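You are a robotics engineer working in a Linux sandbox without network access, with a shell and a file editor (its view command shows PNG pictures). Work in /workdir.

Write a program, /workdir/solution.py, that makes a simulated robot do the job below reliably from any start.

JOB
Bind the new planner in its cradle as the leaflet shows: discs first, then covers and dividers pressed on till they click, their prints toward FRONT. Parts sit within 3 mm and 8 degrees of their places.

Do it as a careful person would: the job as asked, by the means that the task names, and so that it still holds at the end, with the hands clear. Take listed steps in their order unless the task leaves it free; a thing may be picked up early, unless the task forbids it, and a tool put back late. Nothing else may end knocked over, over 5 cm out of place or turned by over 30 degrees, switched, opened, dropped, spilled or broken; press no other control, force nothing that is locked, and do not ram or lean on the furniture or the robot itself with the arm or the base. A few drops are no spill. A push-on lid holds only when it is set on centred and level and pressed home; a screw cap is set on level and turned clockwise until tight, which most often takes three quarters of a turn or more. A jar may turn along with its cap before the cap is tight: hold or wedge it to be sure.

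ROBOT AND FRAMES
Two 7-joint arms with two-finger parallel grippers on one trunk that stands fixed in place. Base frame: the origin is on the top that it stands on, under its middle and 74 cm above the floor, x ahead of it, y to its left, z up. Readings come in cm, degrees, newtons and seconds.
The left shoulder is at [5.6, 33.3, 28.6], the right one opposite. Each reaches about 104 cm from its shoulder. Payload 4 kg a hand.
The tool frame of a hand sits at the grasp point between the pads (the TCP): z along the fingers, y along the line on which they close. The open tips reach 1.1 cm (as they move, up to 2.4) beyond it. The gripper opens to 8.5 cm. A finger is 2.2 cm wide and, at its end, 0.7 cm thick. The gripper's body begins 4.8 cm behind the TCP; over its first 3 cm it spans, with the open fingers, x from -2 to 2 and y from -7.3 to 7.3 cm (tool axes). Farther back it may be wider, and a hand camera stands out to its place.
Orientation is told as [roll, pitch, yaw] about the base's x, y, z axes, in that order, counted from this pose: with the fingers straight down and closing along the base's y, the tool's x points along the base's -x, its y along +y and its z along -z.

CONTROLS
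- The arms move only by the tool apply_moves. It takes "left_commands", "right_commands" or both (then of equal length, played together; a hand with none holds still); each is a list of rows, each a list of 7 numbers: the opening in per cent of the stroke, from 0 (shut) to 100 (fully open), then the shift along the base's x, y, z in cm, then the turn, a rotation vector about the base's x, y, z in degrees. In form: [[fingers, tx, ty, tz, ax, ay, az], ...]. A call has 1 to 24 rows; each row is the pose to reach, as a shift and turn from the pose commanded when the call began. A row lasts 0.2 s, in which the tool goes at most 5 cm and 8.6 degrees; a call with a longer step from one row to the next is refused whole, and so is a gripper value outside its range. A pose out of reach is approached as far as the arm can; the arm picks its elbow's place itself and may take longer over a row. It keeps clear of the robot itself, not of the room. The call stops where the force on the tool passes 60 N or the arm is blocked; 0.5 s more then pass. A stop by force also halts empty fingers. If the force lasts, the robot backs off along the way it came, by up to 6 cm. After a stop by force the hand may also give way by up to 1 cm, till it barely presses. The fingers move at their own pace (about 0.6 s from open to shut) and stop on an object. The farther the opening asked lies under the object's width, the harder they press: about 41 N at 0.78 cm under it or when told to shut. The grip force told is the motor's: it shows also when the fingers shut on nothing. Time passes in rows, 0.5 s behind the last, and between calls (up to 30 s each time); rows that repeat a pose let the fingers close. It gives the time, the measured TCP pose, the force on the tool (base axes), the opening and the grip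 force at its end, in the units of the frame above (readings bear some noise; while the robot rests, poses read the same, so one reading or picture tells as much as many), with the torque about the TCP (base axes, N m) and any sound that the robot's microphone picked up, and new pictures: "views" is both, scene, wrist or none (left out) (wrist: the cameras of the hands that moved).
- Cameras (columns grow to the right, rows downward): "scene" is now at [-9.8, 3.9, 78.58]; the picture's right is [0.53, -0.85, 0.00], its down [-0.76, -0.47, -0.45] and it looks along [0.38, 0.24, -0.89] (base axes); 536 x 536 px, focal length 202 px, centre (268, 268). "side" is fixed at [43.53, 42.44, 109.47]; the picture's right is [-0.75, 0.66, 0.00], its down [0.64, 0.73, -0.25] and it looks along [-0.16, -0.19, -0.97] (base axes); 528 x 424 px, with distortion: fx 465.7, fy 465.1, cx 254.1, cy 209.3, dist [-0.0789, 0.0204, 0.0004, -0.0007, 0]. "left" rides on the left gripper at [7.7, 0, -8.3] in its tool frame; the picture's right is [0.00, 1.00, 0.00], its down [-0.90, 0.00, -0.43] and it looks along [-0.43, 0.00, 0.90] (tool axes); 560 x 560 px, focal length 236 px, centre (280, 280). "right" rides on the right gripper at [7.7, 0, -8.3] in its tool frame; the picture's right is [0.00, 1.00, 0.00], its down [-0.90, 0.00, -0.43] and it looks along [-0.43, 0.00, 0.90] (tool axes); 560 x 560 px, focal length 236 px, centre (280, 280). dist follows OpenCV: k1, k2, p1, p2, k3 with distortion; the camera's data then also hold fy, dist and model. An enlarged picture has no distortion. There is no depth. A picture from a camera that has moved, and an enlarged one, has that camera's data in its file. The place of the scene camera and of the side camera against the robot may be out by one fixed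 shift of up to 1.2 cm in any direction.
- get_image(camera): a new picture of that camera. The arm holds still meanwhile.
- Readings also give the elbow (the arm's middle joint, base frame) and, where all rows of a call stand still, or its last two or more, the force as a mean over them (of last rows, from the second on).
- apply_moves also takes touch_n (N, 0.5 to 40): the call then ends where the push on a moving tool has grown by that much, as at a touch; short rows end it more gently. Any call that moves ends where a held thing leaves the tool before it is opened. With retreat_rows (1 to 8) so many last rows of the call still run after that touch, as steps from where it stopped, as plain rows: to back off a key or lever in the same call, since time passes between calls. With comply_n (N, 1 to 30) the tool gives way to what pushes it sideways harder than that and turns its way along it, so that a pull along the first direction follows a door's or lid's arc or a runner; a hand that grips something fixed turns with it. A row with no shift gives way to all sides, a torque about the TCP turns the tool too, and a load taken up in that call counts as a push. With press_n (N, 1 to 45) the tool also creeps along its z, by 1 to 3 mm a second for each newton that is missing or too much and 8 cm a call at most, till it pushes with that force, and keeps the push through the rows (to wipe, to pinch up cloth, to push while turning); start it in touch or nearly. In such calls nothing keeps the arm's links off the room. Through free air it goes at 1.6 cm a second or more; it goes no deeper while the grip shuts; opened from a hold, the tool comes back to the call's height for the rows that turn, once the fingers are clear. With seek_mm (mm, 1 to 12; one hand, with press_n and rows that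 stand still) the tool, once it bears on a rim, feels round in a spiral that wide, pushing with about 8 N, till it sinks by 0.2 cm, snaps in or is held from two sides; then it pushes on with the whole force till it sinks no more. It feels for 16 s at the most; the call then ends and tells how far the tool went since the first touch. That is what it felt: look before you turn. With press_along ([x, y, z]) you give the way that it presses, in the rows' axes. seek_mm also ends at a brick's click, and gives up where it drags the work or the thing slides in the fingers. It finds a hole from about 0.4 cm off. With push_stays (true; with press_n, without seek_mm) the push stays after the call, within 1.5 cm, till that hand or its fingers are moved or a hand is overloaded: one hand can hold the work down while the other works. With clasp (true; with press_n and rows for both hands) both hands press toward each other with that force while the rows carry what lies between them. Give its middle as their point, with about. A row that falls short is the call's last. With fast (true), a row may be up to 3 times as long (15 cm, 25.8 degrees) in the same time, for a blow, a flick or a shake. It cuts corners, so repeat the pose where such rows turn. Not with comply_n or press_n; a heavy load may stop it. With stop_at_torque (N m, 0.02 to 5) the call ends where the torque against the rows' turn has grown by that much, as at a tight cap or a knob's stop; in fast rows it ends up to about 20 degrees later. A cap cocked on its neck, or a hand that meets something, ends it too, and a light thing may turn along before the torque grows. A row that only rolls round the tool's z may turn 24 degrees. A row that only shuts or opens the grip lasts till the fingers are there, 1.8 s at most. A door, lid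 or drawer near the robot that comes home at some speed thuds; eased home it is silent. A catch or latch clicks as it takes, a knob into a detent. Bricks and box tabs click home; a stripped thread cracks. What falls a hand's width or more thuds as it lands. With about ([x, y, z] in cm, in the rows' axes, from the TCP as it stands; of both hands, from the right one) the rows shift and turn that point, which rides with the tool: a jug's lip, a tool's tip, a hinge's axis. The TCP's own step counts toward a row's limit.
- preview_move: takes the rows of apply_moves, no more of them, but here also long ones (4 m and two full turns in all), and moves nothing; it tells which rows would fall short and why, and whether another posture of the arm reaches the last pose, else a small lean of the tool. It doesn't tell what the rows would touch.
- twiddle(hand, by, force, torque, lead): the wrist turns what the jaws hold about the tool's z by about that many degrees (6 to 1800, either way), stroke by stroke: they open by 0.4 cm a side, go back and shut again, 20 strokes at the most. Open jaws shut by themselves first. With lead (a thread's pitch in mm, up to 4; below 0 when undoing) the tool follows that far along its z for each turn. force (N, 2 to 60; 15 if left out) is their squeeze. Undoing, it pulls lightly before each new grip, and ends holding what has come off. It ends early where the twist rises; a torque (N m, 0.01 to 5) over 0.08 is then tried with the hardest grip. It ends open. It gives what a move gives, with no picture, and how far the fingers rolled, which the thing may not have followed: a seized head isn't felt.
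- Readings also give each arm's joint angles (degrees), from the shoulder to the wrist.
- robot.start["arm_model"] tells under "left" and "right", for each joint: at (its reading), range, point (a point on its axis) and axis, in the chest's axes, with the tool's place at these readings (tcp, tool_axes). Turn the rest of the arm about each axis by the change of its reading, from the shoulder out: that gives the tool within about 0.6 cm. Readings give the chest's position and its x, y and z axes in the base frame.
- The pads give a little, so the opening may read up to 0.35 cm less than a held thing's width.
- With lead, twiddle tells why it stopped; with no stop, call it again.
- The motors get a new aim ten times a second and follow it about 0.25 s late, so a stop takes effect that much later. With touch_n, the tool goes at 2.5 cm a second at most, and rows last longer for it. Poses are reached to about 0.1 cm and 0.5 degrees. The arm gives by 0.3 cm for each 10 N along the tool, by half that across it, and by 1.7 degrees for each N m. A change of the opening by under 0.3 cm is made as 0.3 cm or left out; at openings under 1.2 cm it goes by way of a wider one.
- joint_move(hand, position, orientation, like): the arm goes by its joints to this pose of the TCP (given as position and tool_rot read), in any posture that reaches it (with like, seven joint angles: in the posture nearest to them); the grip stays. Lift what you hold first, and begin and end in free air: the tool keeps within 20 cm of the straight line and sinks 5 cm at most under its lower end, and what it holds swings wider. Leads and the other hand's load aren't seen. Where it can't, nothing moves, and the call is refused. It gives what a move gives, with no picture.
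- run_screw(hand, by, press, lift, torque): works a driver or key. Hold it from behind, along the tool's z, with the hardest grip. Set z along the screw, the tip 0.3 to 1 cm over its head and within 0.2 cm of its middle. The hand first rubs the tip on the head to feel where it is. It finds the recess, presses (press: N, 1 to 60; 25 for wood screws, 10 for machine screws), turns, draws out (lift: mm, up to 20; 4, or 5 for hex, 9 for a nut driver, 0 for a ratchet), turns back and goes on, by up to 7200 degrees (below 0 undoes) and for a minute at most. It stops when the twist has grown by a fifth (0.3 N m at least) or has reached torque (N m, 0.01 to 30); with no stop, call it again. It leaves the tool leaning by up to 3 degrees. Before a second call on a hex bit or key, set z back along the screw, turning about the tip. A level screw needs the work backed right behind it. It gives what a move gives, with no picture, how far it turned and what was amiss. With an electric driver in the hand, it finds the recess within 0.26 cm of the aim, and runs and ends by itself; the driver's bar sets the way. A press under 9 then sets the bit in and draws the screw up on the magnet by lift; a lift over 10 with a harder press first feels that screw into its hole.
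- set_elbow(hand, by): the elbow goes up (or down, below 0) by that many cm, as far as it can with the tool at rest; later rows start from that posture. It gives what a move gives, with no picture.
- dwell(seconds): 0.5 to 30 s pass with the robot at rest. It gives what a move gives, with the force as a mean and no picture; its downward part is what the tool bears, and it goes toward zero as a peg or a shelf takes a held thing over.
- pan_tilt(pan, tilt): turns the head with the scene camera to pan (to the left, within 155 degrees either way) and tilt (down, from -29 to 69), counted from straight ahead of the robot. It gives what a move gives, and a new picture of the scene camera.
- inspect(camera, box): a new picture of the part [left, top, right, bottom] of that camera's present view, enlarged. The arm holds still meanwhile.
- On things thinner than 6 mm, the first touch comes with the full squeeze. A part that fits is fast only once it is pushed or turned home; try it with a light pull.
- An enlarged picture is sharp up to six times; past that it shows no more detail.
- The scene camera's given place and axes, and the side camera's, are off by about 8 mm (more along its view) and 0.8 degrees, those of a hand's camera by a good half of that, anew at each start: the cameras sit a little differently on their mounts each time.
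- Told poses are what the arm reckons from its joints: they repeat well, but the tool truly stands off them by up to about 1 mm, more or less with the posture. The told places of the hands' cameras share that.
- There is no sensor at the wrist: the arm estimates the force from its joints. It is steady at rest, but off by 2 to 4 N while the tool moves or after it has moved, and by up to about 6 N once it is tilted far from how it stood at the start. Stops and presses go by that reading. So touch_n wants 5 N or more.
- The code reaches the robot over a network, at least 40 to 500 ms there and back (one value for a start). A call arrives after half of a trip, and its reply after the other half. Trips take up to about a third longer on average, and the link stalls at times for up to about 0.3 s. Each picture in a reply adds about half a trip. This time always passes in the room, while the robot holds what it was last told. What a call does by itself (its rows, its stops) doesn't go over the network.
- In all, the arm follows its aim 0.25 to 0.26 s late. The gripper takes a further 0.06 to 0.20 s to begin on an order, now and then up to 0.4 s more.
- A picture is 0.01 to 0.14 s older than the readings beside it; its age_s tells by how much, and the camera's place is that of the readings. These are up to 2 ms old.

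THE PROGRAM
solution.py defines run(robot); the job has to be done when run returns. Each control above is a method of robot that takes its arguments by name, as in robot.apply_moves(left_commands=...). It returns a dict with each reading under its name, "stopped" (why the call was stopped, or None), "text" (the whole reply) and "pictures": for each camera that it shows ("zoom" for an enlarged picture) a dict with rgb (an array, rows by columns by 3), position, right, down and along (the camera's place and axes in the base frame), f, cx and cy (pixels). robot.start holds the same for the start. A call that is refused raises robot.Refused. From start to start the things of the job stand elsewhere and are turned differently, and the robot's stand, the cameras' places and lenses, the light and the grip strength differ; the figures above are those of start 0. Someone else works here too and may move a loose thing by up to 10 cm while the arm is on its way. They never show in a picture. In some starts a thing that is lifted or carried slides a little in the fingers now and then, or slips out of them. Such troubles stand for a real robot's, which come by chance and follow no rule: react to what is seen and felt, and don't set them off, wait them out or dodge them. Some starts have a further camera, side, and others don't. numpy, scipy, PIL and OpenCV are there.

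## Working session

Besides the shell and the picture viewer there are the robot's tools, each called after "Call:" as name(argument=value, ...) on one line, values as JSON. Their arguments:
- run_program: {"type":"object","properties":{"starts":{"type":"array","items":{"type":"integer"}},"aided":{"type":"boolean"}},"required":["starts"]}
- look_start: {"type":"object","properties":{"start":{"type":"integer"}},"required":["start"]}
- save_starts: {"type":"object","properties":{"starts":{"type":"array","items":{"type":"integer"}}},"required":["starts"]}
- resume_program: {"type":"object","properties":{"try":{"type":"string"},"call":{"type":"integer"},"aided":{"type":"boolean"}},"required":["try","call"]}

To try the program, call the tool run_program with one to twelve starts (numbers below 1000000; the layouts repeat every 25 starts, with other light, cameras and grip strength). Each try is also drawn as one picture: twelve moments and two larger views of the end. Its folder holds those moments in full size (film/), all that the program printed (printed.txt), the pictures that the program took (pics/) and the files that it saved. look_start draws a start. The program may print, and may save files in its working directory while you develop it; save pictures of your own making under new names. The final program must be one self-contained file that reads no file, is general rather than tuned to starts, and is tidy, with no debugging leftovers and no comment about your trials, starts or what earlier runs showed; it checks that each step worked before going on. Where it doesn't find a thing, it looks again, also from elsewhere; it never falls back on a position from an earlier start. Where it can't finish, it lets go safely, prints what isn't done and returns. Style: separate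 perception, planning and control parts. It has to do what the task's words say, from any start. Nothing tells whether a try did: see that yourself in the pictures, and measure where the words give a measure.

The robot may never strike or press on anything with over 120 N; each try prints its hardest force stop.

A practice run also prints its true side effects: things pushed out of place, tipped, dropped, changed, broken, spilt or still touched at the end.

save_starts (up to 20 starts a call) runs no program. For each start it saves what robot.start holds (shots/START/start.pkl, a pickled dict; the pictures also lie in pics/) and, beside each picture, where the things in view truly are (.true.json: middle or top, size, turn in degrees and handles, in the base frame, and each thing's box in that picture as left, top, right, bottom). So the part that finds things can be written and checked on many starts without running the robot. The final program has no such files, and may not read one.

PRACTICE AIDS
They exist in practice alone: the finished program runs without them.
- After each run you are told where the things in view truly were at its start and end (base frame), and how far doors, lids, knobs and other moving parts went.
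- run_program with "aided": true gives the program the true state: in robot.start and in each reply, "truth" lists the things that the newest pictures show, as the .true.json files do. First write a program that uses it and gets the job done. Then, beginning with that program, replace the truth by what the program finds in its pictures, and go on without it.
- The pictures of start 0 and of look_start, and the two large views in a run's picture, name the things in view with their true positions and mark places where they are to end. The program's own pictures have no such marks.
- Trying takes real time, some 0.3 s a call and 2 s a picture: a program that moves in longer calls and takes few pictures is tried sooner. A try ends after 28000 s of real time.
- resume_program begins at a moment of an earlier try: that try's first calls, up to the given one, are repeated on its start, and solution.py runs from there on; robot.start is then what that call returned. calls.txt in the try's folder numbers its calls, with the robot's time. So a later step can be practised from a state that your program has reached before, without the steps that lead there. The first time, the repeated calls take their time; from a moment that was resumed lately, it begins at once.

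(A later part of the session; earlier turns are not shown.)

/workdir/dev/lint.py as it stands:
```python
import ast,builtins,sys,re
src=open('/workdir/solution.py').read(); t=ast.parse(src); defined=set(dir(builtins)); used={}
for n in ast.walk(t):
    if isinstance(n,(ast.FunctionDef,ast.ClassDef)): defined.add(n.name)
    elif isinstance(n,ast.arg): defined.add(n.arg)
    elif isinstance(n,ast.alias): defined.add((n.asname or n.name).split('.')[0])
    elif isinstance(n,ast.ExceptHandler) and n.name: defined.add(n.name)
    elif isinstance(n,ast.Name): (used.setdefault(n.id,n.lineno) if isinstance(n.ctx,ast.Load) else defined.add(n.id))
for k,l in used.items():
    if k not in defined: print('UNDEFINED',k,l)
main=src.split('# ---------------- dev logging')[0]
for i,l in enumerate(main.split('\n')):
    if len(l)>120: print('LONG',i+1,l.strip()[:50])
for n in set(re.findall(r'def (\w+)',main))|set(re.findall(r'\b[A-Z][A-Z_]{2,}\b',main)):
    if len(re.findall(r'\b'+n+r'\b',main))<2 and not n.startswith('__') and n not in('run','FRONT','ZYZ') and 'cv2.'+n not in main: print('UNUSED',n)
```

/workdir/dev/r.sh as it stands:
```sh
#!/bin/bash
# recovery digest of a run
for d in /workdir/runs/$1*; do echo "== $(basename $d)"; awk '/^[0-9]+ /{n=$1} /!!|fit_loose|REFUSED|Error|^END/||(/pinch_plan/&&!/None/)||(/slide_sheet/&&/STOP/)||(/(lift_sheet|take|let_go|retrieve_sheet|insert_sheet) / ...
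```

Call:
run_program(starts=[2], aided=true)

```text
start 2: the program crashed; ended at 282 s after 156 calls; force stops 0; side effects: none; picture: runs/033_start2/film.png
truly, at the start (base frame, cm): binding cradle middle [18.0, -27.0, 3.6], turned 90.0 degrees; gold binding disc middle [26.1, -51.3, 3.0], turned 180.0 degrees; red binding disc middle [26.1, -64.8, 3.0], turned 180.0 degrees; gold binding disc middle [18.1, -53.5, 3.0], turned 180.0 degrees; red binding disc middle [18.1, -58.0, 3.0], turned 180.0 degrees; gold binding disc middle [26.1, -60.3, 3.0], turned 180.0 degrees; red binding disc middle [26.1, -55.8, 3.0], turned 180.0 degrees; gold binding disc middle [18.1, -62.5, 3.0], turned 180.0 degrees; plain cover middle [26.0, 3.8, 7.2], turned 81.0 degrees; december divider middle [17.7, 5.1, 7.4], turned 81.0 degrees; november divider middle [29.8, 3.1, 7.3], turned 81.0 degrees; october divider middle [13.2, 5.9, 7.4], turned 81.0 degrees; floral cover middle [21.9, 4.4, 7.2], turned 81.0 degrees; disc board middle [22.0, -58.0, 1.0], turned 90.0 degrees
truly, at the end (base frame, cm): binding cradle middle [18.0, -27.0, 3.6], turned 90.0 degrees; gold binding disc middle [17.9, -34.6, 3.4], turned 0.0 degrees; red binding disc middle [18.1, -27.0, 3.4], turned -180.0 degrees; gold binding disc middle [18.1, -29.6, 3.4], turned 180.0 degrees; red binding disc middle [18.1, -22.0, 3.4], turned 180.0 degrees; gold binding disc middle [18.1, -19.4, 3.4], turned 0.0 degrees; red binding disc middle [18.1, -32.1, 3.4], turned -180.0 degrees; gold binding disc middle [18.1, -24.5, 3.4], turned 180.0 degrees; plain cover middle [24.6, -15.4, 4.0], turned 93.0 degrees; december divider middle [17.7, 5.1, 7.4], turned 81.0 degrees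; november divider middle [29.8, 3.1, 7.3], turned 81.0 degrees; october divider middle [13.2, 5.9, 7.4], turned 81.0 degrees; floral cover middle [21.4, 4.5, 7.2], turned 81.0 degrees; cover rack middle [21.7, 4.5, 1.7], turned 81.0 degrees; binding leaflet middle [-13.5, -29.8, 13.3], turned 96.0 degrees
Traceback (most recent call last):
  File "solution.py", line 1590, in run
    try: _run(_R(robot))
         ~~~~^^^^^^^^^^^
  File "solution.py", line 1529, in run
    job.do()
    ~~~~~~^^
  File "solution.py", line 1139, in do
    self.bind_sheets()
    ~~~~~~~~~~~~~~~~^^
  File "solution.py", line 1374, in bind_sheets
    self.place_sheet(sheet)
    ~~~~~~~~~~~~~~~~^^^^^^^
  File "solution.py", line 1385, in place_sheet
    self.insert_sheet(sheet, grasp)
    ~~~~~~~~~~~~~~~~~^^^^^^^^^^^^^^
  File "solution.py", line 1433, in insert_sheet
    if hand.move(self.cradle @ Pose((FRONT_GAP, 0, HOVER_HEIGHT)) @ grasp, step=0.5, touch=10):
                 ~~~~~~~~~~~~~~~~~~~~~~~~~~~~~~~~~~~~~~~~~~~~~~~~~^~~~~~~
  File "solution.py", line 57, in __matmul__
    return Pose(self(other.p), self.R @ other.R)
                     ^^^^^^^
AttributeError: 'NoneType' object has no attribute 'p'
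```

```bash
cd /workdir && dev/r.sh 033
```

```text
== 033_start2
156: !! Mishap TEST DROP plain cover row 10 at [24.33 -18.22 19.8 ]
156:AttributeError: 'NoneType' object has no attribute 'p'
```

```bash
cd /workdir && cat dev/xdrop.py && cat dev/x7.py && cat dev/build.sh && cat dev/r.sh && wc -l src/*.py
```

```text
# practice only: lets a sheet go on its way
import zlib
def _mkrng(s): return np.random.default_rng(zlib.crc32(str(s.link.robot.start['left_position']+s.link.robot.start['right_position']).encode())+SEED)
def drop(s,sheet,k):
    hand=s.hand
    rack, view = s.measure(RACK); s.berths = s.berths or read_berths(view, rack)
    berth = Pose((s.berths[sheet], 0, STAND_FLOOR))
    grasp = roomiest(top_grasps(sheet, ROLLS), [rack @ berth, groove_pose(s.cradle, sheet, RELEASE_HEIGHT)], hand.shoulder)
    hand.move(rack @ berth @ grasp + 4 * Z, opening=40); pick = s.check(RACK) @ berth @ grasp
    s.take(pick, SHEET_LIFT, SHEET_THICKNESS)
    way=list(interpolate(hand.pose,[p@grasp for p in sheet_route(pick @ grasp.inverse, s.cradle)],4.5)); st=hand.pose
    rows=[[0 if i<k-1 else 20,*(p.p-st.p).tolist(),*turn_vector(p.R@st.R.T).tolist()] for i,p in enumerate(way[:k+2])]
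    hand.drive('apply_moves',**{hand.side+'_commands':rows}); hand.opening=20
    Mishap(f'TEST DROP {sheet.name} row {k} at {(way[k]@grasp.inverse).p}')

# practice only: every sheet is let go once on its way; no discs, no pressing
_ts=Job.take_sheet; _DN=set()
def _take(s,sheet):
    if sheet in _DN or SHEETS.index(sheet) not in WHICH: return _ts(s,sheet)
    _DN.add(sheet); drop(s,sheet,int(s.rng.integers(*ROWS)))
Job.take_sheet=_take
_gr=Job.get_ready
def _g(s): s.rng=_mkrng(s); _gr(s)
Job.get_ready=_g
SEED=0; ROWS=(7,11); WHICH=(0,1,2,3,4)
#!/bin/bash
cd /workdir; if [ "$1" = final ]; then cat src/*.py > solution.py; else cat src/*.py dev/wrap.py $@ > solution.py; fi; python3 -m py_compile solution.py && wc -l solution.py
python3 dev/lint.py
#!/bin/bash
# recovery digest of a run
for d in /workdir/runs/$1*; do echo "== $(basename $d)"; awk '/^[0-9]+ /{n=$1} /!!|fit_loose|REFUSED|Error|^END/||(/pinch_plan/&&!/None/)||(/slide_sheet/&&/STOP/)||(/(lift_sheet|take|let_go|retrieve_sheet|insert_sheet) /&&/STOP/){print n":"$0}' $d/log.txt | sed -E 's/<[^>]*> *//g; s/ +/ /g; s/\[ /[/g; s/ \[.(run|do|bind_sheets|place_sheet|retrieve_sheet|take_sheet|lift_sheet|insert_sheet|set_disc).*//; s/^[0-9]+:([0-9]+ slide_sheet).*/\1/; s/\* fit_loose_sheet//; s/ q \[.*//' | cut -c1-150; done
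   82 src/a_head.py
  117 src/b_parts.py
  445 src/c_percep.py
  322 src/d_plan.py
  151 src/e_control.py
  415 src/f_job.py
 1532 total
```

```bash
cd /workdir && cat src/a_head.py src/b_parts.py && cat src/e_control.py
```

```text
"""Binds a disc planner in its cradle: seven discs, then two covers and three dividers.

The arm nearest to the cradle does the work. The other hand's camera watches each sheet go in.
Lengths are in cm, angles in degrees. Every fixture and sheet has its own frame: x toward its
front, y along its length, z up from its foot.
"""
from collections import namedtuple
from contextlib import suppress
from itertools import cycle, product

import cv2
import numpy as np
from scipy.optimize import least_squares, linear_sum_assignment
from scipy.spatial.transform import Rotation


# ======================================================================================
# Geometry
# ======================================================================================

X, Y, Z = np.eye(3)
FLIPS = np.array([0 * X, 180 * X, 180 * Y, 180 * Z])


def turn(vector):
    """Rotation matrix of a rotation vector."""
    return Rotation.from_rotvec(np.asarray(vector, float), degrees=True).as_matrix()


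def turn_vector(matrix):
    return Rotation.from_matrix(matrix).as_rotvec(degrees=True)


def length(vectors):
    return np.linalg.norm(vectors, axis=-1)


def unit(vectors):
    return vectors / np.maximum(length(vectors), 1e-9)[..., None]


def lattice(*axes):
    """All combinations of the given coordinates, one to a row."""
    return np.array(list(product(*map(np.atleast_1d, axes))), float)


class Pose:
    """A rigid placement: axes R (as columns) at the point p."""

    def __init__(self, p=(0, 0, 0), R=np.eye(3)):
        self.p, self.R = np.array(p, float), np.array(R, float)

    def __call__(self, points):
        return np.asarray(points, float) @ self.R.T + self.p

    def __matmul__(self, other):
        return Pose(self(other.p), self.R @ other.R)

    def __add__(self, shift):
        return Pose(self.p + shift, self.R)

    @property
    def inverse(self):
        return Pose(-self.p @ self.R, self.R.T)

    @property
    def heading(self):
        return np.degrees(np.arctan2(self.R[1, 0], self.R[0, 0]))

    def is_near(self, other, distance, angle):
        return length(self.p - other.p) < distance and length(turn_vector(self.R @ other.R.T)) < angle


def on_table(x, y, heading):
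    return Pose((x, y, 0), turn(heading * Z))


def nudge(six):
    """The pose of a shift and a rotation vector."""
    return Pose(six[:3], turn(six[3:]))


# ======================================================================================
# The parts, and what the leaflet asks
# ======================================================================================

def loop(corners):
    corners = np.array(corners, float)
    return list(zip(corners, np.roll(corners, -1, 0)))


def rectangle(x0, x1, y0, y1, z):
    """A level outline, anticlockwise from above where x0 < x1 and y0 < y1."""
    return loop([(x0, y0, z), (x1, y0, z), (x1, y1, z), (x0, y1, z)])


def cut(edges, size=1.3):
    """Edges as short pieces: an array of pieces by two ends by three coordinates."""
    pieces = []
    for a, b in np.array(edges, float):
        points = np.linspace(a, b, max(1, round(length(b - a) / size)) + 1)
        pieces += zip(points, points[1:])
    return np.array(pieces)


DISC_COLOURS = ("gold", "red", "gold", "red", "gold", "red", "gold")
DISC_RADIUS, DISC_THICKNESS, DISC_FILLET = 2.2, 0.5, 0.15
DISC_BODY = [(-2.1, 2.1, -1.1, 1.1, -0.25, 0.25), (-1.1, 1.1, -2.1, 2.1, -0.25, 0.25)]

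# tint and lightness: as measured by the functions of those names. tab: the y of the tab's middle.
# seat: the height of the punched edge once it is bound.
Sheet = namedtuple("Sheet", "name tint lightness patterned half_length shoulder height tab seat")
SHEETS = (  # from the back groove to the one at FRONT
    Sheet("plain cover", (-0.5, 0.3), 4.1, False, 9.3, 12.8, 12.8, None, 4.33),
    Sheet("December divider", (1.05, -0.1), 4.3, False, 8.9, 11.2, 13.1, 5.75, 4.52),
    Sheet("November divider", (0.2, 1.0), 4.7, False, 8.9, 11.15, 13.05, 0.0, 4.55),
    Sheet("October divider", (-0.35, -0.35), 4.6, False, 8.9, 11.2, 13.1, -5.75, 4.52),
    Sheet("floral cover", (-0.3, 0.1), 4.6, True, 9.3, 12.8, 12.8, None, 4.33),
)
SHEET_THICKNESS, TAB_HALF_LENGTH = 0.2, 2.45

# marks: level outlines by which a fixture is spotted, each with the quality that is stronger inside it.
# edges: those by which it is measured. boxes: the bodies that may hide them.
Fixture = namedtuple("Fixture", "name corners marks edges boxes")

# The cradle: a plate with the FRONT label, two rails with six blocks between them, and a grooved post at each end.
SLOTS = lattice(0, 2.54 * np.arange(-3, 4), 3.4)
GROOVES = 0.635 * np.arange(-2, 3)
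POST_TOP = 7.2
POSTS = [(-1.67, 1.67, -10.1, -8.53, 0, POST_TOP), (-1.67, 1.67, 8.53, 10.1, 0, POST_TOP)]
CRADLE_BODY = POSTS + [(-4.13, 4.13, -10.68, 10.68, 0, 1.13), (-3.2, 3.2, -8.5, 8.5, 0, 2.7)]
LABEL = rectangle(3.29, 4.16, -2.98, 2.98, 1.26)
PLATE = rectangle(-4.13, 4.13, -10.68, 10.68, 1.13)
BLOCK_TOPS = [edge for y in 2.54 * np.arange(-2.5, 3) for edge in rectangle(-2.25, 2.25, y - 0.845, y + 0.845, 2.72)]
CRADLE = Fixture(
    "cradle", lattice((-4.3, 4.3), (-10.8, 10.8), (0, POST_TOP)), [("red", 3 * LABEL), ("light", PLATE[:3])],
    LABEL + PLATE + loop([(3.2, -8.5, 2.7), (3.2, 8.5, 2.7), (3.2, 8.5, 1.2), (3.2, -8.5, 1.2)])
    + [((-3.2, -8.5, 2.7), (-3.2, 8.5, 2.7))]
    + [edge for end in (-1, 1) for edge in rectangle(-1.67, 1.67, end * 8.53, end * 10.1, POST_TOP)[1:]]
    + [((x, y, 1.3), (x, y, POST_TOP)) for x in (-1.67, 1.67) for y in (-10.1, -8.53, 8.53, 10.1)],
    CRADLE_BODY + [(-1.5, 1.5, -9.3, 9.3, 0, 17.5), (-2.2, 2.2, -8, 8, 0, 4.5)])
EMPTY_CRADLE = CRADLE._replace(marks=CRADLE.marks + [("light", BLOCK_TOPS)], edges=CRADLE.edges + BLOCK_TOPS,
                               boxes=CRADLE_BODY)

# The two wooden stands: a board with a holder for each disc, and a rack with a berth for each sheet.
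STAND_FLOOR = 0.8
HOLDERS = np.vstack([lattice(4.05, (6.75, 2.25, -2.25, -6.75), 3.0), lattice(-3.95, (4.5, 0, -4.5), 3.0)])
HOLDER_BOXES = [(x - 1.6, x + 1.6, y - 0.81, y + 0.81, 0, 2.0) for x, y, _ in HOLDERS]
BOARD_RIM = rectangle(-8, 8, -10, 10, STAND_FLOOR)
BOARD = Fixture("disc board", lattice((-8, 8), (-10, 10), (0, 5.2)), [("wooden", BOARD_RIM)],
                BOARD_RIM + rectangle(-8, 8, -10, 10, 0), [(-8, 8, -10, 10, 0, STAND_FLOOR)] + HOLDER_BOXES)
BERTHS = 4.2 * np.arange(-2, 3)
RACK_RIM = rectangle(-10.5, 10.5, -10.5, 10.5, STAND_FLOOR)[:3]
RACK_RAILS = [edge for x in BERTHS for y in (-7, 5.75)
              for edge in rectangle(x + 0.26, min(x + 3.94, 9.9), y, y + 1.25, 3.4)]
RACK_BODY = [(-10.5, 10.5, -10.5, 10.5, 0, STAND_FLOOR)] + [(-9.9, 9.9, y, y + 1.25, 0, 3.4) for y in (-7, 5.75)]
RACK = Fixture("cover rack", lattice((-10.5, 10.5), (-10.5, 10.5), (0, 14)), [("wooden", RACK_RIM)],
               RACK_RIM + rectangle(-10.5, 10.5, -10.5, 10.5, 0) + RACK_RAILS,
               RACK_BODY[:1] + [(x - 0.3, x + 0.2, -9.3, 9.3, 0, 13) for x in BERTHS])

# The hand, in the tool's frame.
CAMERA = Pose((7.68, 0, -8.32), turn(-25.5 * Y) @ turn(90 * Z))
FINGER_HALF_WIDTH = 1.1
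TIP_REACH, WIDE_TIP_REACH, OPEN_TIP_REACH = 2.35, 2.1, 1.1  # with the fingers shut, a disc apart, and fully open
NARROW_PADS = lattice((-1, 0, 1), (-1.9, -1.2, -0.5, 0.5, 1.2, 1.9), (TIP_REACH - 0.1, 1, 0, -1.5))
WIDE_PADS = lattice((-1, 0, 1), (-3.5, -2.9, -2.3, 2.3, 2.9, 3.5), (WIDE_TIP_REACH - 0.1, 1, 0, -1.5))
OPEN_PADS = lattice((-1, 0, 1), (-5, -4.3, 4.3, 5), (OPEN_TIP_REACH - 0.1, 0, -1.5))
HAND_BODY = np.vstack([lattice((-1.4, 1.4), (-5.5, -3, 3, 5.5), (-2, -3.5)),
                       lattice((-2, 2), np.linspace(-6.6, 6.6, 9), (-5, -7)),
                       lattice((-4, -2, 0, 2, 4), np.linspace(-4.5, 4.5, 7), np.arange(-24, -8, 1.5)),
                       lattice((6, 8, 10), np.linspace(-4.5, 4.5, 7), (-7.3, -9, -11))])
ARM_BASE = [(-6, 6, -6, 6, 0, 40)]


def pad_outlines(half_gap, reach, rounding):
    """The pieces of the open fingers' outlines that their camera sees, in the tool's frame."""
    tip = np.array([FINGER_HALF_WIDTH - rounding, half_gap, reach - rounding])
    edges = [((-FINGER_HALF_WIDTH, half_gap, -2.2), (-FINGER_HALF_WIDTH, half_gap, 0.4)),
             ((-0.6, half_gap, reach), (0.6, half_gap, reach)), (tip + 0.1 * Y, tip + 0.62 * Y)]
    points = np.stack([np.linspace(a, b, 11) for a, b in edges])
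    pieces = np.stack([points[:, :-1], points[:, 1:]], 2).reshape(-1, 2, 3)
    return np.vstack([pieces, pieces * (1, -1, 1)])


def sheet_outline(sheet):
    """The outline of a sheet's printed face."""
    corners = [(-sheet.half_length, sheet.shoulder), (-sheet.half_length, 0),
               (sheet.half_length, 0), (sheet.half_length, sheet.shoulder)]
    if sheet.tab is not None:
        right, left = sheet.tab + TAB_HALF_LENGTH, sheet.tab - TAB_HALF_LENGTH
        corners += [(right, sheet.shoulder), (right, sheet.height), (left, sheet.height), (left, sheet.shoulder)]
    return loop([(SHEET_THICKNESS / 2, y, z) for y, z in corners])


def about_middle(sheet, change):
    """A change of pose that is told about a sheet's middle, in the sheet's frame."""
    return Pose(sheet.height / 2 * Z) @ change @ Pose(-sheet.height / 2 * Z)


# ======================================================================================
# Control
# ======================================================================================

ZERO_AXES = np.diag([-1.0, 1.0, -1.0])  # the tool's axes at a roll, pitch and yaw of zero
ROWS_IN_A_CALL, FULL_GAP = 24, 8.5


class Trouble(Exception):
    """The job can't go on."""


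class Mishap(Exception):
    """A step has gone wrong and may be tried again."""


class Blocked(Mishap):
    """Something is in the way, so that the same step would fail again."""


class Link:
    """The calls to the robot, with its newest readings and the sounds that it has heard."""

    def __init__(self, robot):
        self.robot, self.readings, self.sounds = robot, dict(robot.start), []

    def call(self, control, **arguments):
        reply = getattr(self.robot, control)(**arguments)
        self.readings.update(reply)
        if reply.get("heard"):
            self.sounds.append(str(reply["heard"]))
        return reply

    def heard_click(self):
        return any("snap" in sound or "click" in sound for sound in self.sounds)


class Arm:
    """One arm with its gripper and camera."""

    def __init__(self, link, side):
        self.link, self.side = link, side
        chest = Pose(link.readings["chest position"], np.transpose(link.readings["chest axes"]))
        joints = chest(link.readings["arm_model"][side]["point"])
        self.shoulder = np.array([*joints[0, :2], joints[1, 2]])
        self.opening = 100
        self.mount, self.white = Pose(), 1.0
        self.seen_at, self.offsets = None, []
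        self.frame = self.look()

    @property
    def reading(self):
        angles = self.link.readings[self.side + "_tool_rot"]
        return Pose(self.link.readings[self.side + "_position"],
                    Rotation.from_euler("xyz", angles, degrees=True).as_matrix() @ ZERO_AXES)

    @property
    def pose(self):
        """The tool's pose: by its camera's place, or after a move by its reading, which is offset from that."""
        offset = nudge(np.median(self.offsets, 0))
        return self.seen_at or Pose(self.reading.p + offset.p, offset.R @ self.reading.R)

    @property
    def gap(self):
        return self.link.readings[self.side + "_finger_gap"]

    @property
    def holds(self):
        return self.opening == 0 and self.gap > 0.1

    def look(self, points=None):
        """A new view, enlarged to the points if some are given."""
        if points is None:
            picture = self.link.call("get_image", camera=self.side)["pictures"][self.side]
        else:
            pixels = self.frame.project(points, self.pose @ CAMERA @ self.mount)
            side = int(min(np.ptp(pixels, axis=0).max() + 24, *self.frame.size))
            corner = np.clip((pixels.min(0) + pixels.max(0) - side) / 2, 0, self.frame.size - side).astype(int)
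            box = np.append(corner, corner + side).tolist()
            picture = self.link.call("inspect", camera=self.side, box=box)["pictures"]["zoom"]
        view = View(picture, self.mount, self.white)
        tool = self.seen_at = view.told @ CAMERA.inverse
        self.offsets.append([*(tool.p - self.reading.p), *turn_vector(tool.R @ self.reading.R.T)])
        return view

    def drive(self, control, **arguments):
        """Calls a control that moves the arm. Returns why it was stopped, or None."""
        self.seen_at = None
        stopped = self.link.call(control, **arguments)["stopped"]
        if stopped and "left the tool" in stopped:
            raise Mishap("it slipped out of the fingers")
        return stopped

    def move(self, *goals, opening=None, step=4.5, touch=None, press=None):
        """Goes straight through the goals, bearing on with press (N). Returns whether a touch (N) ended it early."""
        self.opening = self.opening if opening is None else opening
        options = {name: force for name, force in (("touch_n", touch), ("press_n", press)) if force}
        way = [self.pose, *interpolate(self.pose, goals, step)]
        for first in range(0, len(way) - 1, ROWS_IN_A_CALL):
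            start, *poses = way[first:first + ROWS_IN_A_CALL + 1]
            rows = [[self.opening, *(pose.p - start.p).tolist(), *turn_vector(pose.R @ start.R.T).tolist()]
                    for pose in poses]
            stopped = self.drive("apply_moves", **{self.side + "_commands": rows}, **options)
            if stopped and touch:
                return True
            if stopped or not (press or self.pose.is_near(poses[-1], 2.5, 15)):
                raise Trouble(f"the {self.side} arm fell short ({stopped or 'out of reach'})")
        return False

    def swing(self, goal):
        """Goes through free air by the joints, into a good posture."""
        angles = Rotation.from_matrix(goal.R @ ZERO_AXES).as_euler("xyz", degrees=True)
        try:
            self.drive("joint_move", hand=self.side, position=goal.p.tolist(), orientation=angles.tolist(),
                       like=posture_for(goal, self.shoulder).tolist())
        except self.link.robot.Refused:
            pass
        if not self.pose.is_near(goal, 1, 3):
            self.move(goal)

    def go(self, goal):
        """Goes up, across and down to the goal; across by the joints, and high, where that takes a large turn."""
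        straight = self.pose.is_near(goal, np.inf, 60)
        self.rise(goal.p[2] if straight else max(goal.p[2], CLEAR_HEIGHT))
        over = raised(goal, self.pose.p[2], self.shoulder)
        (self.move if straight else self.swing)(over)
        if not over.is_near(goal, 0.5, 1):
            self.move(goal)

    def rise(self, height):
        """Goes up to at least this height."""
        if height > self.pose.p[2] + 0.5:
            self.move(raised(self.pose, height, self.shoulder))

    def park(self):
        self.rise(CLEAR_HEIGHT)
        self.swing(parking_pose(self.shoulder))

    def fingers(self, opening):
        self.opening = opening
        self.drive("apply_moves", **{self.side + "_commands": [[opening, 0, 0, 0, 0, 0, 0]] * 2})

    def release(self):
        """Opens the fingers a little wider than they are."""
        self.fingers(min(100, round(100 * (self.gap + 1.2) / FULL_GAP)))

    def check_hold(self, thickness, slack=0.3, failure=Mishap):
        if not max(thickness / 2, thickness - 0.5) < self.gap < thickness + slack:
            raise failure("the fingers don't hold it")
```

```bash
cd /workdir && cat src/f_job.py
```

```text
# ======================================================================================
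# The job
# ======================================================================================

class Job:
    def __init__(self, robot):
        self.link = Link(robot)
        self.hand, self.watcher = Arm(self.link, "left"), Arm(self.link, "right")
        self.places = {}
        self.berths, self.table_edge = {}, None
        self.way_back, self.tried = [], []
        self.in_slots, self.on_board = [None] * len(SLOTS), [None] * len(HOLDERS)
        self.bound = []

    @property
    def cradle(self):
        return self.places[CRADLE.name]

    def do(self):
        self.get_ready()
        self.set_discs()
        self.bind_sheets()

    def undone(self):
        discs = [f"{colour} disc {slot + 1}" for slot, colour in enumerate(DISC_COLOURS)
                 if self.in_slots[slot] != colour]
        return discs + [sheet.name for sheet in SHEETS if sheet not in self.bound]

    # ---- Finding things

    def get_ready(self):
        """Overlooks the table with both hands, and gives the work to the arm nearest to the cradle."""
        arms = [self.hand, self.watcher]
        for lookouts in zip(*(survey_poses(arm.shoulder) for arm in arms)):
            for arm, lookout in zip(arms, lookouts):
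                arm.swing(lookout)
            cradle = spot([arm.look() for arm in arms], EMPTY_CRADLE)
            if cradle:
                self.hand, self.watcher = sorted(arms, key=lambda arm: length(arm.shoulder - cradle.p))
                self.watcher.park()
                if self.calibrate_on(cradle):
                    self.table_edge = find_table_edge(self.look_round(self.cradle.p), self.cradle)
                    return
        raise Trouble("the cradle wasn't found")

    def calibrate_on(self, cradle):
        """Measures the cradle from all round, which also tells how the camera sits. Returns whether that worked."""
        hand, views = self.hand, []
        for pose in CALIBRATION_POSES:
            hand.swing(cradle @ pose)
            views.append(hand.look(cradle(CRADLE.corners)))
        fingers = hand.look(hand.pose(lattice((-1.5, 1.5), (-5.2, 5.2), (-2, 1.5))))
        result = all(register(view, EMPTY_CRADLE, cradle) for view in views) and calibrate(views, cradle, fingers)
        if result:
            hand.white = measure_white(views[-1], cradle)
            self.places[CRADLE.name], hand.mount = result
        return bool(result)

    def look_round(self, point, corners=None):
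        """Views of the place round a point from several sides, enlarged to the corners if some are given."""
        views = []
        self.hand.rise(CLEAR_HEIGHT)
        for lookout in lookouts_round(point, self.hand.shoulder):
            self.hand.swing(lookout)
            views.append(self.hand.look(corners))
        return views

    def guesses(self, fixture):
        """Rough poses of a fixture: where it was last seen, and then where it is spotted from above."""
        if fixture.name in self.places:
            yield self.places[fixture.name]
        for lookout in survey_poses(self.hand.shoulder):
            self.hand.rise(CLEAR_HEIGHT)
            self.hand.swing(lookout)
            self.hand.fingers(100)
            view = self.hand.look()
            taken = [pose.p for name, pose in self.places.items() if name != fixture.name]
            for _ in range(2):
                pose = spot([view], fixture, taken)
                if pose:
                    yield pose
                    taken.append(pose.p)

    def measure(self, fixture):
        """Goes to look at a fixture, wherever it is now. Returns its pose and the view."""
        for guess in self.guesses(fixture):
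            self.hand.go(guess @ LOOKOUTS[fixture.name])
            view = self.hand.look(guess(fixture.corners))
            pose = fit_fixture(view, fixture, guess)
            if pose:
                self.places[fixture.name] = pose
                return pose, view
        raise Trouble(f"the {fixture.name} wasn't found")

    def measure_rack(self):
        rack, view = self.measure(RACK)
        self.berths = self.berths or read_berths(view, rack)
        return rack

    def check(self, fixture):
        """Takes a last look at a fixture from where the hand is. Returns its pose."""
        pose = self.places[fixture.name]
        pose = refit(self.hand.look(pose(fixture.corners)), fixture, pose)
        if not pose:
            raise Mishap(f"the {fixture.name} isn't where it was")
        self.places[fixture.name] = pose
        return pose

    # ---- Taking and letting go

    def take(self, pick, lift, thickness, slack=0.3):
        """Goes gently to the pose and grips; the lift is what will bring the thing clear of its neighbours."""
        hand, self.way_back = self.hand, []
        if hand.move(pick, step=0.5, touch=10) and not hand.pose.is_near(pick, 0.3, 3):
            raise Blocked("something is in the fingers' way")
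        hand.fingers(0)
        hand.check_hold(thickness, slack, Blocked)
        self.way_back = [pick + lift * Z, pick]

    def let_go(self):
        """Puts what the fingers hold back where it came from, and lifts the hand clear."""
        hand = self.hand
        if self.way_back and hand.holds:
            above, pick = self.way_back
            with suppress(Mishap):
                hand.go(above + 2 * Z)
                hand.move(pick, step=0.5, touch=8)
        hand.release()
        hand.move(hand.pose @ Pose(-APPROACH * Z), step=1.5)
        hand.rise(CLEAR_HEIGHT)

    def finish(self):
        for step in (self.let_go, self.watcher.park, self.hand.park):
            with suppress(Trouble, Mishap, self.link.robot.Refused):
                step()

    # ---- The discs

    def set_discs(self):
        blocked = set()
        for _ in range(5 * len(SLOTS)):
            cradle, view = self.measure(CRADLE)
            self.in_slots = read_discs(view, cradle, SLOTS)
            if tuple(self.in_slots) == DISC_COLOURS:
                return
            board, view = self.measure(BOARD)
            self.on_board = read_discs(view, board, HOLDERS)
            choice = next_disc(self.in_slots, self.on_board, cradle, board, blocked)
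            try:
                if choice:
                    self.set_disc(board, *choice)
                elif self.fetch_stray() or blocked:
                    blocked.clear()
                else:
                    raise Trouble("a disc is missing")
            except Mishap as mishap:
                if choice and isinstance(mishap, Blocked):
                    blocked.add(choice)
                self.let_go()
        raise Trouble("a disc couldn't be set")

    def set_disc(self, board, holder, slot):
        hand = self.hand
        grasp, release = disc_plan(slot)
        hand.move(board @ Pose(HOLDERS[holder]) @ grasp + 4 * Z, opening=22)
        disc = self.check(BOARD) @ Pose(HOLDERS[holder])
        self.take(disc @ grasp, DISC_LIFT, DISC_THICKNESS)
        hand.move(*[pose @ grasp for pose in disc_route(disc, self.cradle, slot)])
        place = self.check(CRADLE) @ release @ grasp
        hand.move(place + 3 * Z)
        hand.check_hold(DISC_THICKNESS)
        if hand.move(place, step=0.5, touch=8) and hand.pose.p[2] > place.p[2] + 0.6:
            raise Blocked("something lies on the slot")
        hand.fingers(15)
        back = hand.pose @ Pose(-3 * Z)
        hand.move(back, back + 5 * Z, step=2.5)

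    # ---- Discs that have slipped out of the fingers

    def placed_discs(self):
        """The boxes of the discs that stand where they should, with the pose of their fixture."""
        slots = [centre for centre, colour, wanted in zip(SLOTS, self.in_slots, DISC_COLOURS) if colour == wanted]
        holders = [centre for centre, colour in zip(HOLDERS, self.on_board) if colour]
        return [(self.cradle, list(map(disc_box, slots))), (self.places[BOARD.name], list(map(disc_box, holders)))]

    def obstacles(self, loose_sheet=None):
        """All that the hand has to keep clear of."""
        bases = [Pose()] + [on_table(*arm.shoulder[:2], 0) for arm in (self.hand, self.watcher)]
        bound = [box for sheet, x in zip(self.bound, GROOVES) for box in sheet_boxes(sheet, x, sheet.seat)]
        waiting = [box for sheet, x in self.berths.items() if sheet not in self.bound and sheet is not loose_sheet
                   for box in sheet_boxes(sheet, x, STAND_FLOOR)]
        return (self.placed_discs() + [(base, ARM_BASE) for base in bases]
                + [(Pose(), [(-np.inf, self.table_edge, -np.inf, np.inf, -np.inf, 0)]),
                   (self.cradle, CRADLE_BODY + bound), (self.places[RACK.name], RACK_BODY + waiting),
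                   (self.places[BOARD.name], BOARD.boxes)])

    def find_strays(self):
        """The poses of the discs that aren't where they should be, from each place that shows some."""
        hand = self.hand
        rack = self.measure_rack()
        known = [pose(lattice(*np.reshape(box, (3, 2)))) for pose, boxes in self.placed_discs() for box in boxes]
        known += [self.cradle(lattice((3, 4.5), (-3.3, 3.3), 1.26)), rack(RACK.corners)]
        for lookout, lean in zip(stray_lookouts(self.cradle, hand.shoulder), cycle((20, 40, 5))):
            hand.go(lookout)
            hand.fingers(100)
            overview, strays = hand.look(), []
            for colour, pixel in spot_strays(overview, known)[:3]:
                points, views = [overview.point_at(pixel, height) for height in (0.3, 1.7, 3.2, 5)], []
                for y in (-5, 5):
                    hand.go(Pose(points[1] + y * Y, leaning(lean)) @ Pose(-18 * Z))
                    views.append(hand.look(points[1] + lattice((-6, 6), (-6, 6), 0)))
                pose = fit_stray(views, colour, points)
                if pose and not any(pose.is_near(other, 0.4, 181) for other in strays):
                    strays.append(pose)
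                    known.append(pose(lattice((-2.6, 2.6), (-2.6, 2.6), (-0.6, 0.6))))
            yield sorted(strays, key=lambda stray: -stray.p[2])

    def fetch_stray(self):
        """Stands a stray disc in a free holder. Returns whether there was one that could be gripped."""
        free = [holder for holder in STRAY_HOLDERS if not self.on_board[holder]]
        for strays in self.find_strays() if free else ():
            for disc in strays:
                obstacles = self.obstacles() + [(other, DISC_BODY) for other in strays if other is not disc]
                plan = stray_plan(disc, free, self.places[BOARD.name], obstacles, self.hand.shoulder)
                if plan:
                    self.stand_disc(*plan)
                    return True
        return False

    def stand_disc(self, disc, grasp, holder):
        """Takes a disc across its diameter and stands it in the holder."""
        hand = self.hand
        hand.fingers(64)
        hand.go(disc @ grasp @ Pose(-APPROACH * Z))
        self.take(disc @ grasp, DISC_LIFT, 2 * DISC_RADIUS)
        place = in_holder(self.places[BOARD.name], holder) @ grasp
        hand.move(*stray_route(hand.pose, place + 3 * Z, self.obstacles()), step=3)
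        for offset in (0, 0.12, -0.12, 0.24, -0.24):
            hand.check_hold(2 * DISC_RADIUS)
            seat = in_holder(self.check(BOARD), holder) @ Pose(offset * Z)
            expected = hand.pose @ grasp.inverse
            grasp = fit_held_disc(hand.look(expected(lattice((-4, 4), (-4, 4), 0))), expected).inverse @ hand.pose
            hand.move(seat @ grasp + 1.8 * Z, seat @ grasp + 0.3 * Z, step=0.3, touch=6)
            if (hand.pose @ grasp.inverse).p[2] < seat.p[2] + 0.6:
                hand.release()
                hand.move(hand.pose + 5 * Z, step=1.5)
                return
            hand.move(seat @ grasp + 3 * Z, step=1.5)
        raise Mishap("the disc doesn't go into the holder")

    # ---- The covers and dividers

    def bind_sheets(self):
        self.hand.move(self.cradle @ Pose((8, 0, 34), DOWN))
        self.watcher.swing(waiting_pose(self.cradle, self.watcher.shoulder))
        for sheet in SHEETS:
            self.place_sheet(sheet)
            self.press_sheet(sheet)
            self.bound.append(sheet)

    def place_sheet(self, sheet):
        """Stands a sheet in its grooves, on the discs."""
        self.tried = []
        for attempt in range(6):
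            try:
                self.make_room()
                grasp = attempt and self.retrieve_sheet(sheet) or self.take_sheet(sheet)
                self.insert_sheet(sheet, grasp)
            except Mishap:
                self.make_room()
                self.let_go()
            if self.stands_in_grooves(sheet):
                return
        raise Trouble(f"the {sheet.name} couldn't be brought into its grooves")

    def make_room(self):
        self.watcher.move(waiting_pose(self.cradle, self.watcher.shoulder))

    def take_sheet(self, sheet):
        """Brings a sheet from its berth to the front of the cradle. Returns the grasp."""
        hand, rack = self.hand, self.measure_rack()
        berth = Pose((self.berths[sheet], 0, STAND_FLOOR))
        places = [rack @ berth, groove_pose(self.cradle, sheet, RELEASE_HEIGHT)]
        grasp = roomiest(top_grasps(sheet, ROLLS), places, hand.shoulder)
        hand.move(rack @ berth @ grasp + 4 * Z, opening=40)
        pick = self.check(RACK) @ berth @ grasp
        self.take(pick, SHEET_LIFT, SHEET_THICKNESS)
        hand.move(*[pose @ grasp for pose in sheet_route(pick @ grasp.inverse, self.cradle)])
        return grasp

    def watch_sheet(self, sheet, expected):
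        """The pose of a sheet over the cradle, from each place where the free hand sees it and its print."""
        lookout = watching_pose(self.cradle, self.watcher.shoulder)
        for shift in ((0, 0, 0), (3, 0, 2), (0, 0, -3)):
            if not self.watcher.pose.is_near(lookout + shift, 0.5, 2):
                self.watcher.move(lookout + shift)
            view = self.watcher.look(np.vstack([self.cradle(CRADLE.corners), expected(sheet_outline(sheet))[:, 0]]))
            if register(view, CRADLE, self.cradle):
                view.rgb /= measure_white(view, self.cradle)
                pose = fit_sheet(view, sheet, expected, self.cradle)
                if pose and name_sheet(view, pose) is sheet:
                    yield pose

    def stands_in_grooves(self, sheet):
        seat = groove_pose(self.cradle, sheet, sheet.seat)
        return any(pose.is_near(seat, 0.7, 2.5) for pose in self.watch_sheet(sheet, seat))

    def measure_grasp(self, sheet, grasp):
        self.hand.check_hold(SHEET_THICKNESS)
        for pose in self.watch_sheet(sheet, self.hand.pose @ grasp.inverse):
            return pose.inverse @ self.hand.pose
        raise Mishap(f"the {sheet.name} isn't seen in the fingers with its print toward FRONT")

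    def insert_sheet(self, sheet, grasp):
        hand = self.hand
        if hand.move(self.cradle @ Pose((FRONT_GAP, 0, HOVER_HEIGHT)) @ grasp, step=0.5, touch=10):
            raise Blocked("something is under the sheet")
        hand.move(groove_pose(self.check(CRADLE), sheet, HOVER_HEIGHT) @ grasp, step=1.5)
        corners = lattice(0, (-sheet.half_length, sheet.half_length), 0)
        self.link.sounds.clear()
        for offset in (0, 0.08, -0.08, 0, 0.16, -0.16):
            groove = groove_pose(self.check(CRADLE), sheet, 0) @ Pose(offset * X)
            grasp = self.measure_grasp(sheet, grasp)
            hand.move(*[groove @ grasp + height * Z for height in (POST_TOP + 0.8, RELEASE_HEIGHT)], step=0.35, touch=6)
            grasp = self.measure_grasp(sheet, grasp)
            heights = (hand.pose @ grasp.inverse)(corners)[:, 2]
            if heights.max() < POST_TOP - 0.6 and np.ptp(heights) < 0.5:
                hand.release()
                hand.move(hand.pose + 2 * Z, hand.pose + (2, 0, 2.5))
                return
            hand.move(hand.pose + (HOVER_HEIGHT - heights.min()) * Z, step=1.5)
        raise Mishap(f"the {sheet.name} doesn't go into its grooves")

    def press_sheet(self, sheet):
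        hand = self.hand
        seat = groove_pose(self.cradle, sheet, sheet.seat)
        for y, force in zip(press_spots(sheet), (20, 30, 40, 40, 40)):
            press = sheet_press(sheet, y, seat, hand.shoulder)
            hand.move(press + 1.5 * Z, opening=0)
            hand.move(press + (-0.5 - 0.05 * force) * Z, step=0.3, touch=force)
            hand.move(press + 1.5 * Z)
            if self.link.heard_click() and self.stands_in_grooves(sheet):
                hand.move(press + (4, 0, 8))
                return
        raise Trouble(f"the {sheet.name} didn't click home")

    # ---- Sheets that have slipped out of the fingers

    def find_sheet(self, sheet):
        """The pose of a loose sheet, or None."""
        self.hand.fingers(100)
        for point in (self.cradle.p + self.places[RACK.name].p) / 2, self.cradle.p, self.places[RACK.name].p:
            rough = spot_sheet(self.look_round(point), sheet, self.cradle)
            corners = rough(lattice((-1, 1), (-11, 11), (-2, 15)))
            pose = fit_loose_sheet(self.look_round(corners.mean(0), corners), sheet, rough)
            if pose:
                return pose
        return None

    def retrieve_sheet(self, sheet):
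        """Brings a loose sheet to the front of the cradle. Returns the grasp, or None if the sheet isn't seen.

        Where its top can't be gripped, it is first laid flat and slid till its top juts over the table's edge.
        """
        hand, groove = self.hand, groove_pose(self.cradle, sheet, RELEASE_HEIGHT)
        fitting = [grasp for grasp in top_grasps(sheet, ROLLS[::2]) if elbow_room(groove @ grasp, hand.shoulder) > 1]
        self.watcher.park()
        for _ in range(6):
            pose = self.find_sheet(sheet)
            if not pose:
                return None
            obstacles = self.obstacles(sheet)
            plan = pinch_plan(sheet, pose, fitting, obstacles, hand.shoulder, self.tried)
            if plan:
                self.lift_sheet(sheet, pose, *plan)
                hand.go(self.cradle @ Pose((FRONT_GAP, 0, STAND_FLOOR + SHEET_LIFT)) @ plan[0])
                return plan[0]
            route = sliding_route(sheet, pose, self.cradle, self.table_edge)
            if (abs(pose.R[2, 0]) > 0.9 and not any(route[0].is_near(other, 1, 10) for other in self.tried)
                    and hand_room(route[:1], OPEN_PADS, obstacles, hand.shoulder) >= 0):
                self.slide_sheet(route)
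                continue
            plan = pinch_plan(sheet, pose, rim_grasps(sheet), obstacles, hand.shoulder, self.tried)
            if not plan:
                break
            self.lift_sheet(sheet, pose, *plan)
            self.let_go()
        raise Trouble(f"the {sheet.name} lies where the fingers can't take it")

    def lift_sheet(self, sheet, pose, grasp, start, pick):
        hand = self.hand
        self.tried.append(pick)
        hand.fingers(28)
        hand.go(start)
        self.take(pick, SHEET_LIFT, SHEET_THICKNESS, slack=2)
        self.way_back = laying_route(sheet, grasp, self.cradle, 1 if pick.R[1, 0] > 0 else -1)
        hand.move(*lifting_route(pick, pose, hand.shoulder), step=2)
        hand.check_hold(SHEET_THICKNESS)

    def slide_sheet(self, route):
        hand = self.hand
        self.tried.append(route[0])
        hand.go(route[0] + 1.5 * Z)
        if hand.move(route[0] + -1.0 * Z, step=0.2, touch=6):
            hand.move(*[pose + (hand.pose.p - route[0].p) * Z for pose in route[1:]], step=0.5, press=9)
        hand.move(hand.pose + 5 * Z, step=1.5)


def run(robot):
    job = Job(robot)
    try:
        job.do()
    except (Trouble, Mishap, robot.Refused) as reason:
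        print(f"Stopped, since {reason}. Not done: {', '.join(job.undone())}.")
    job.finish()
```

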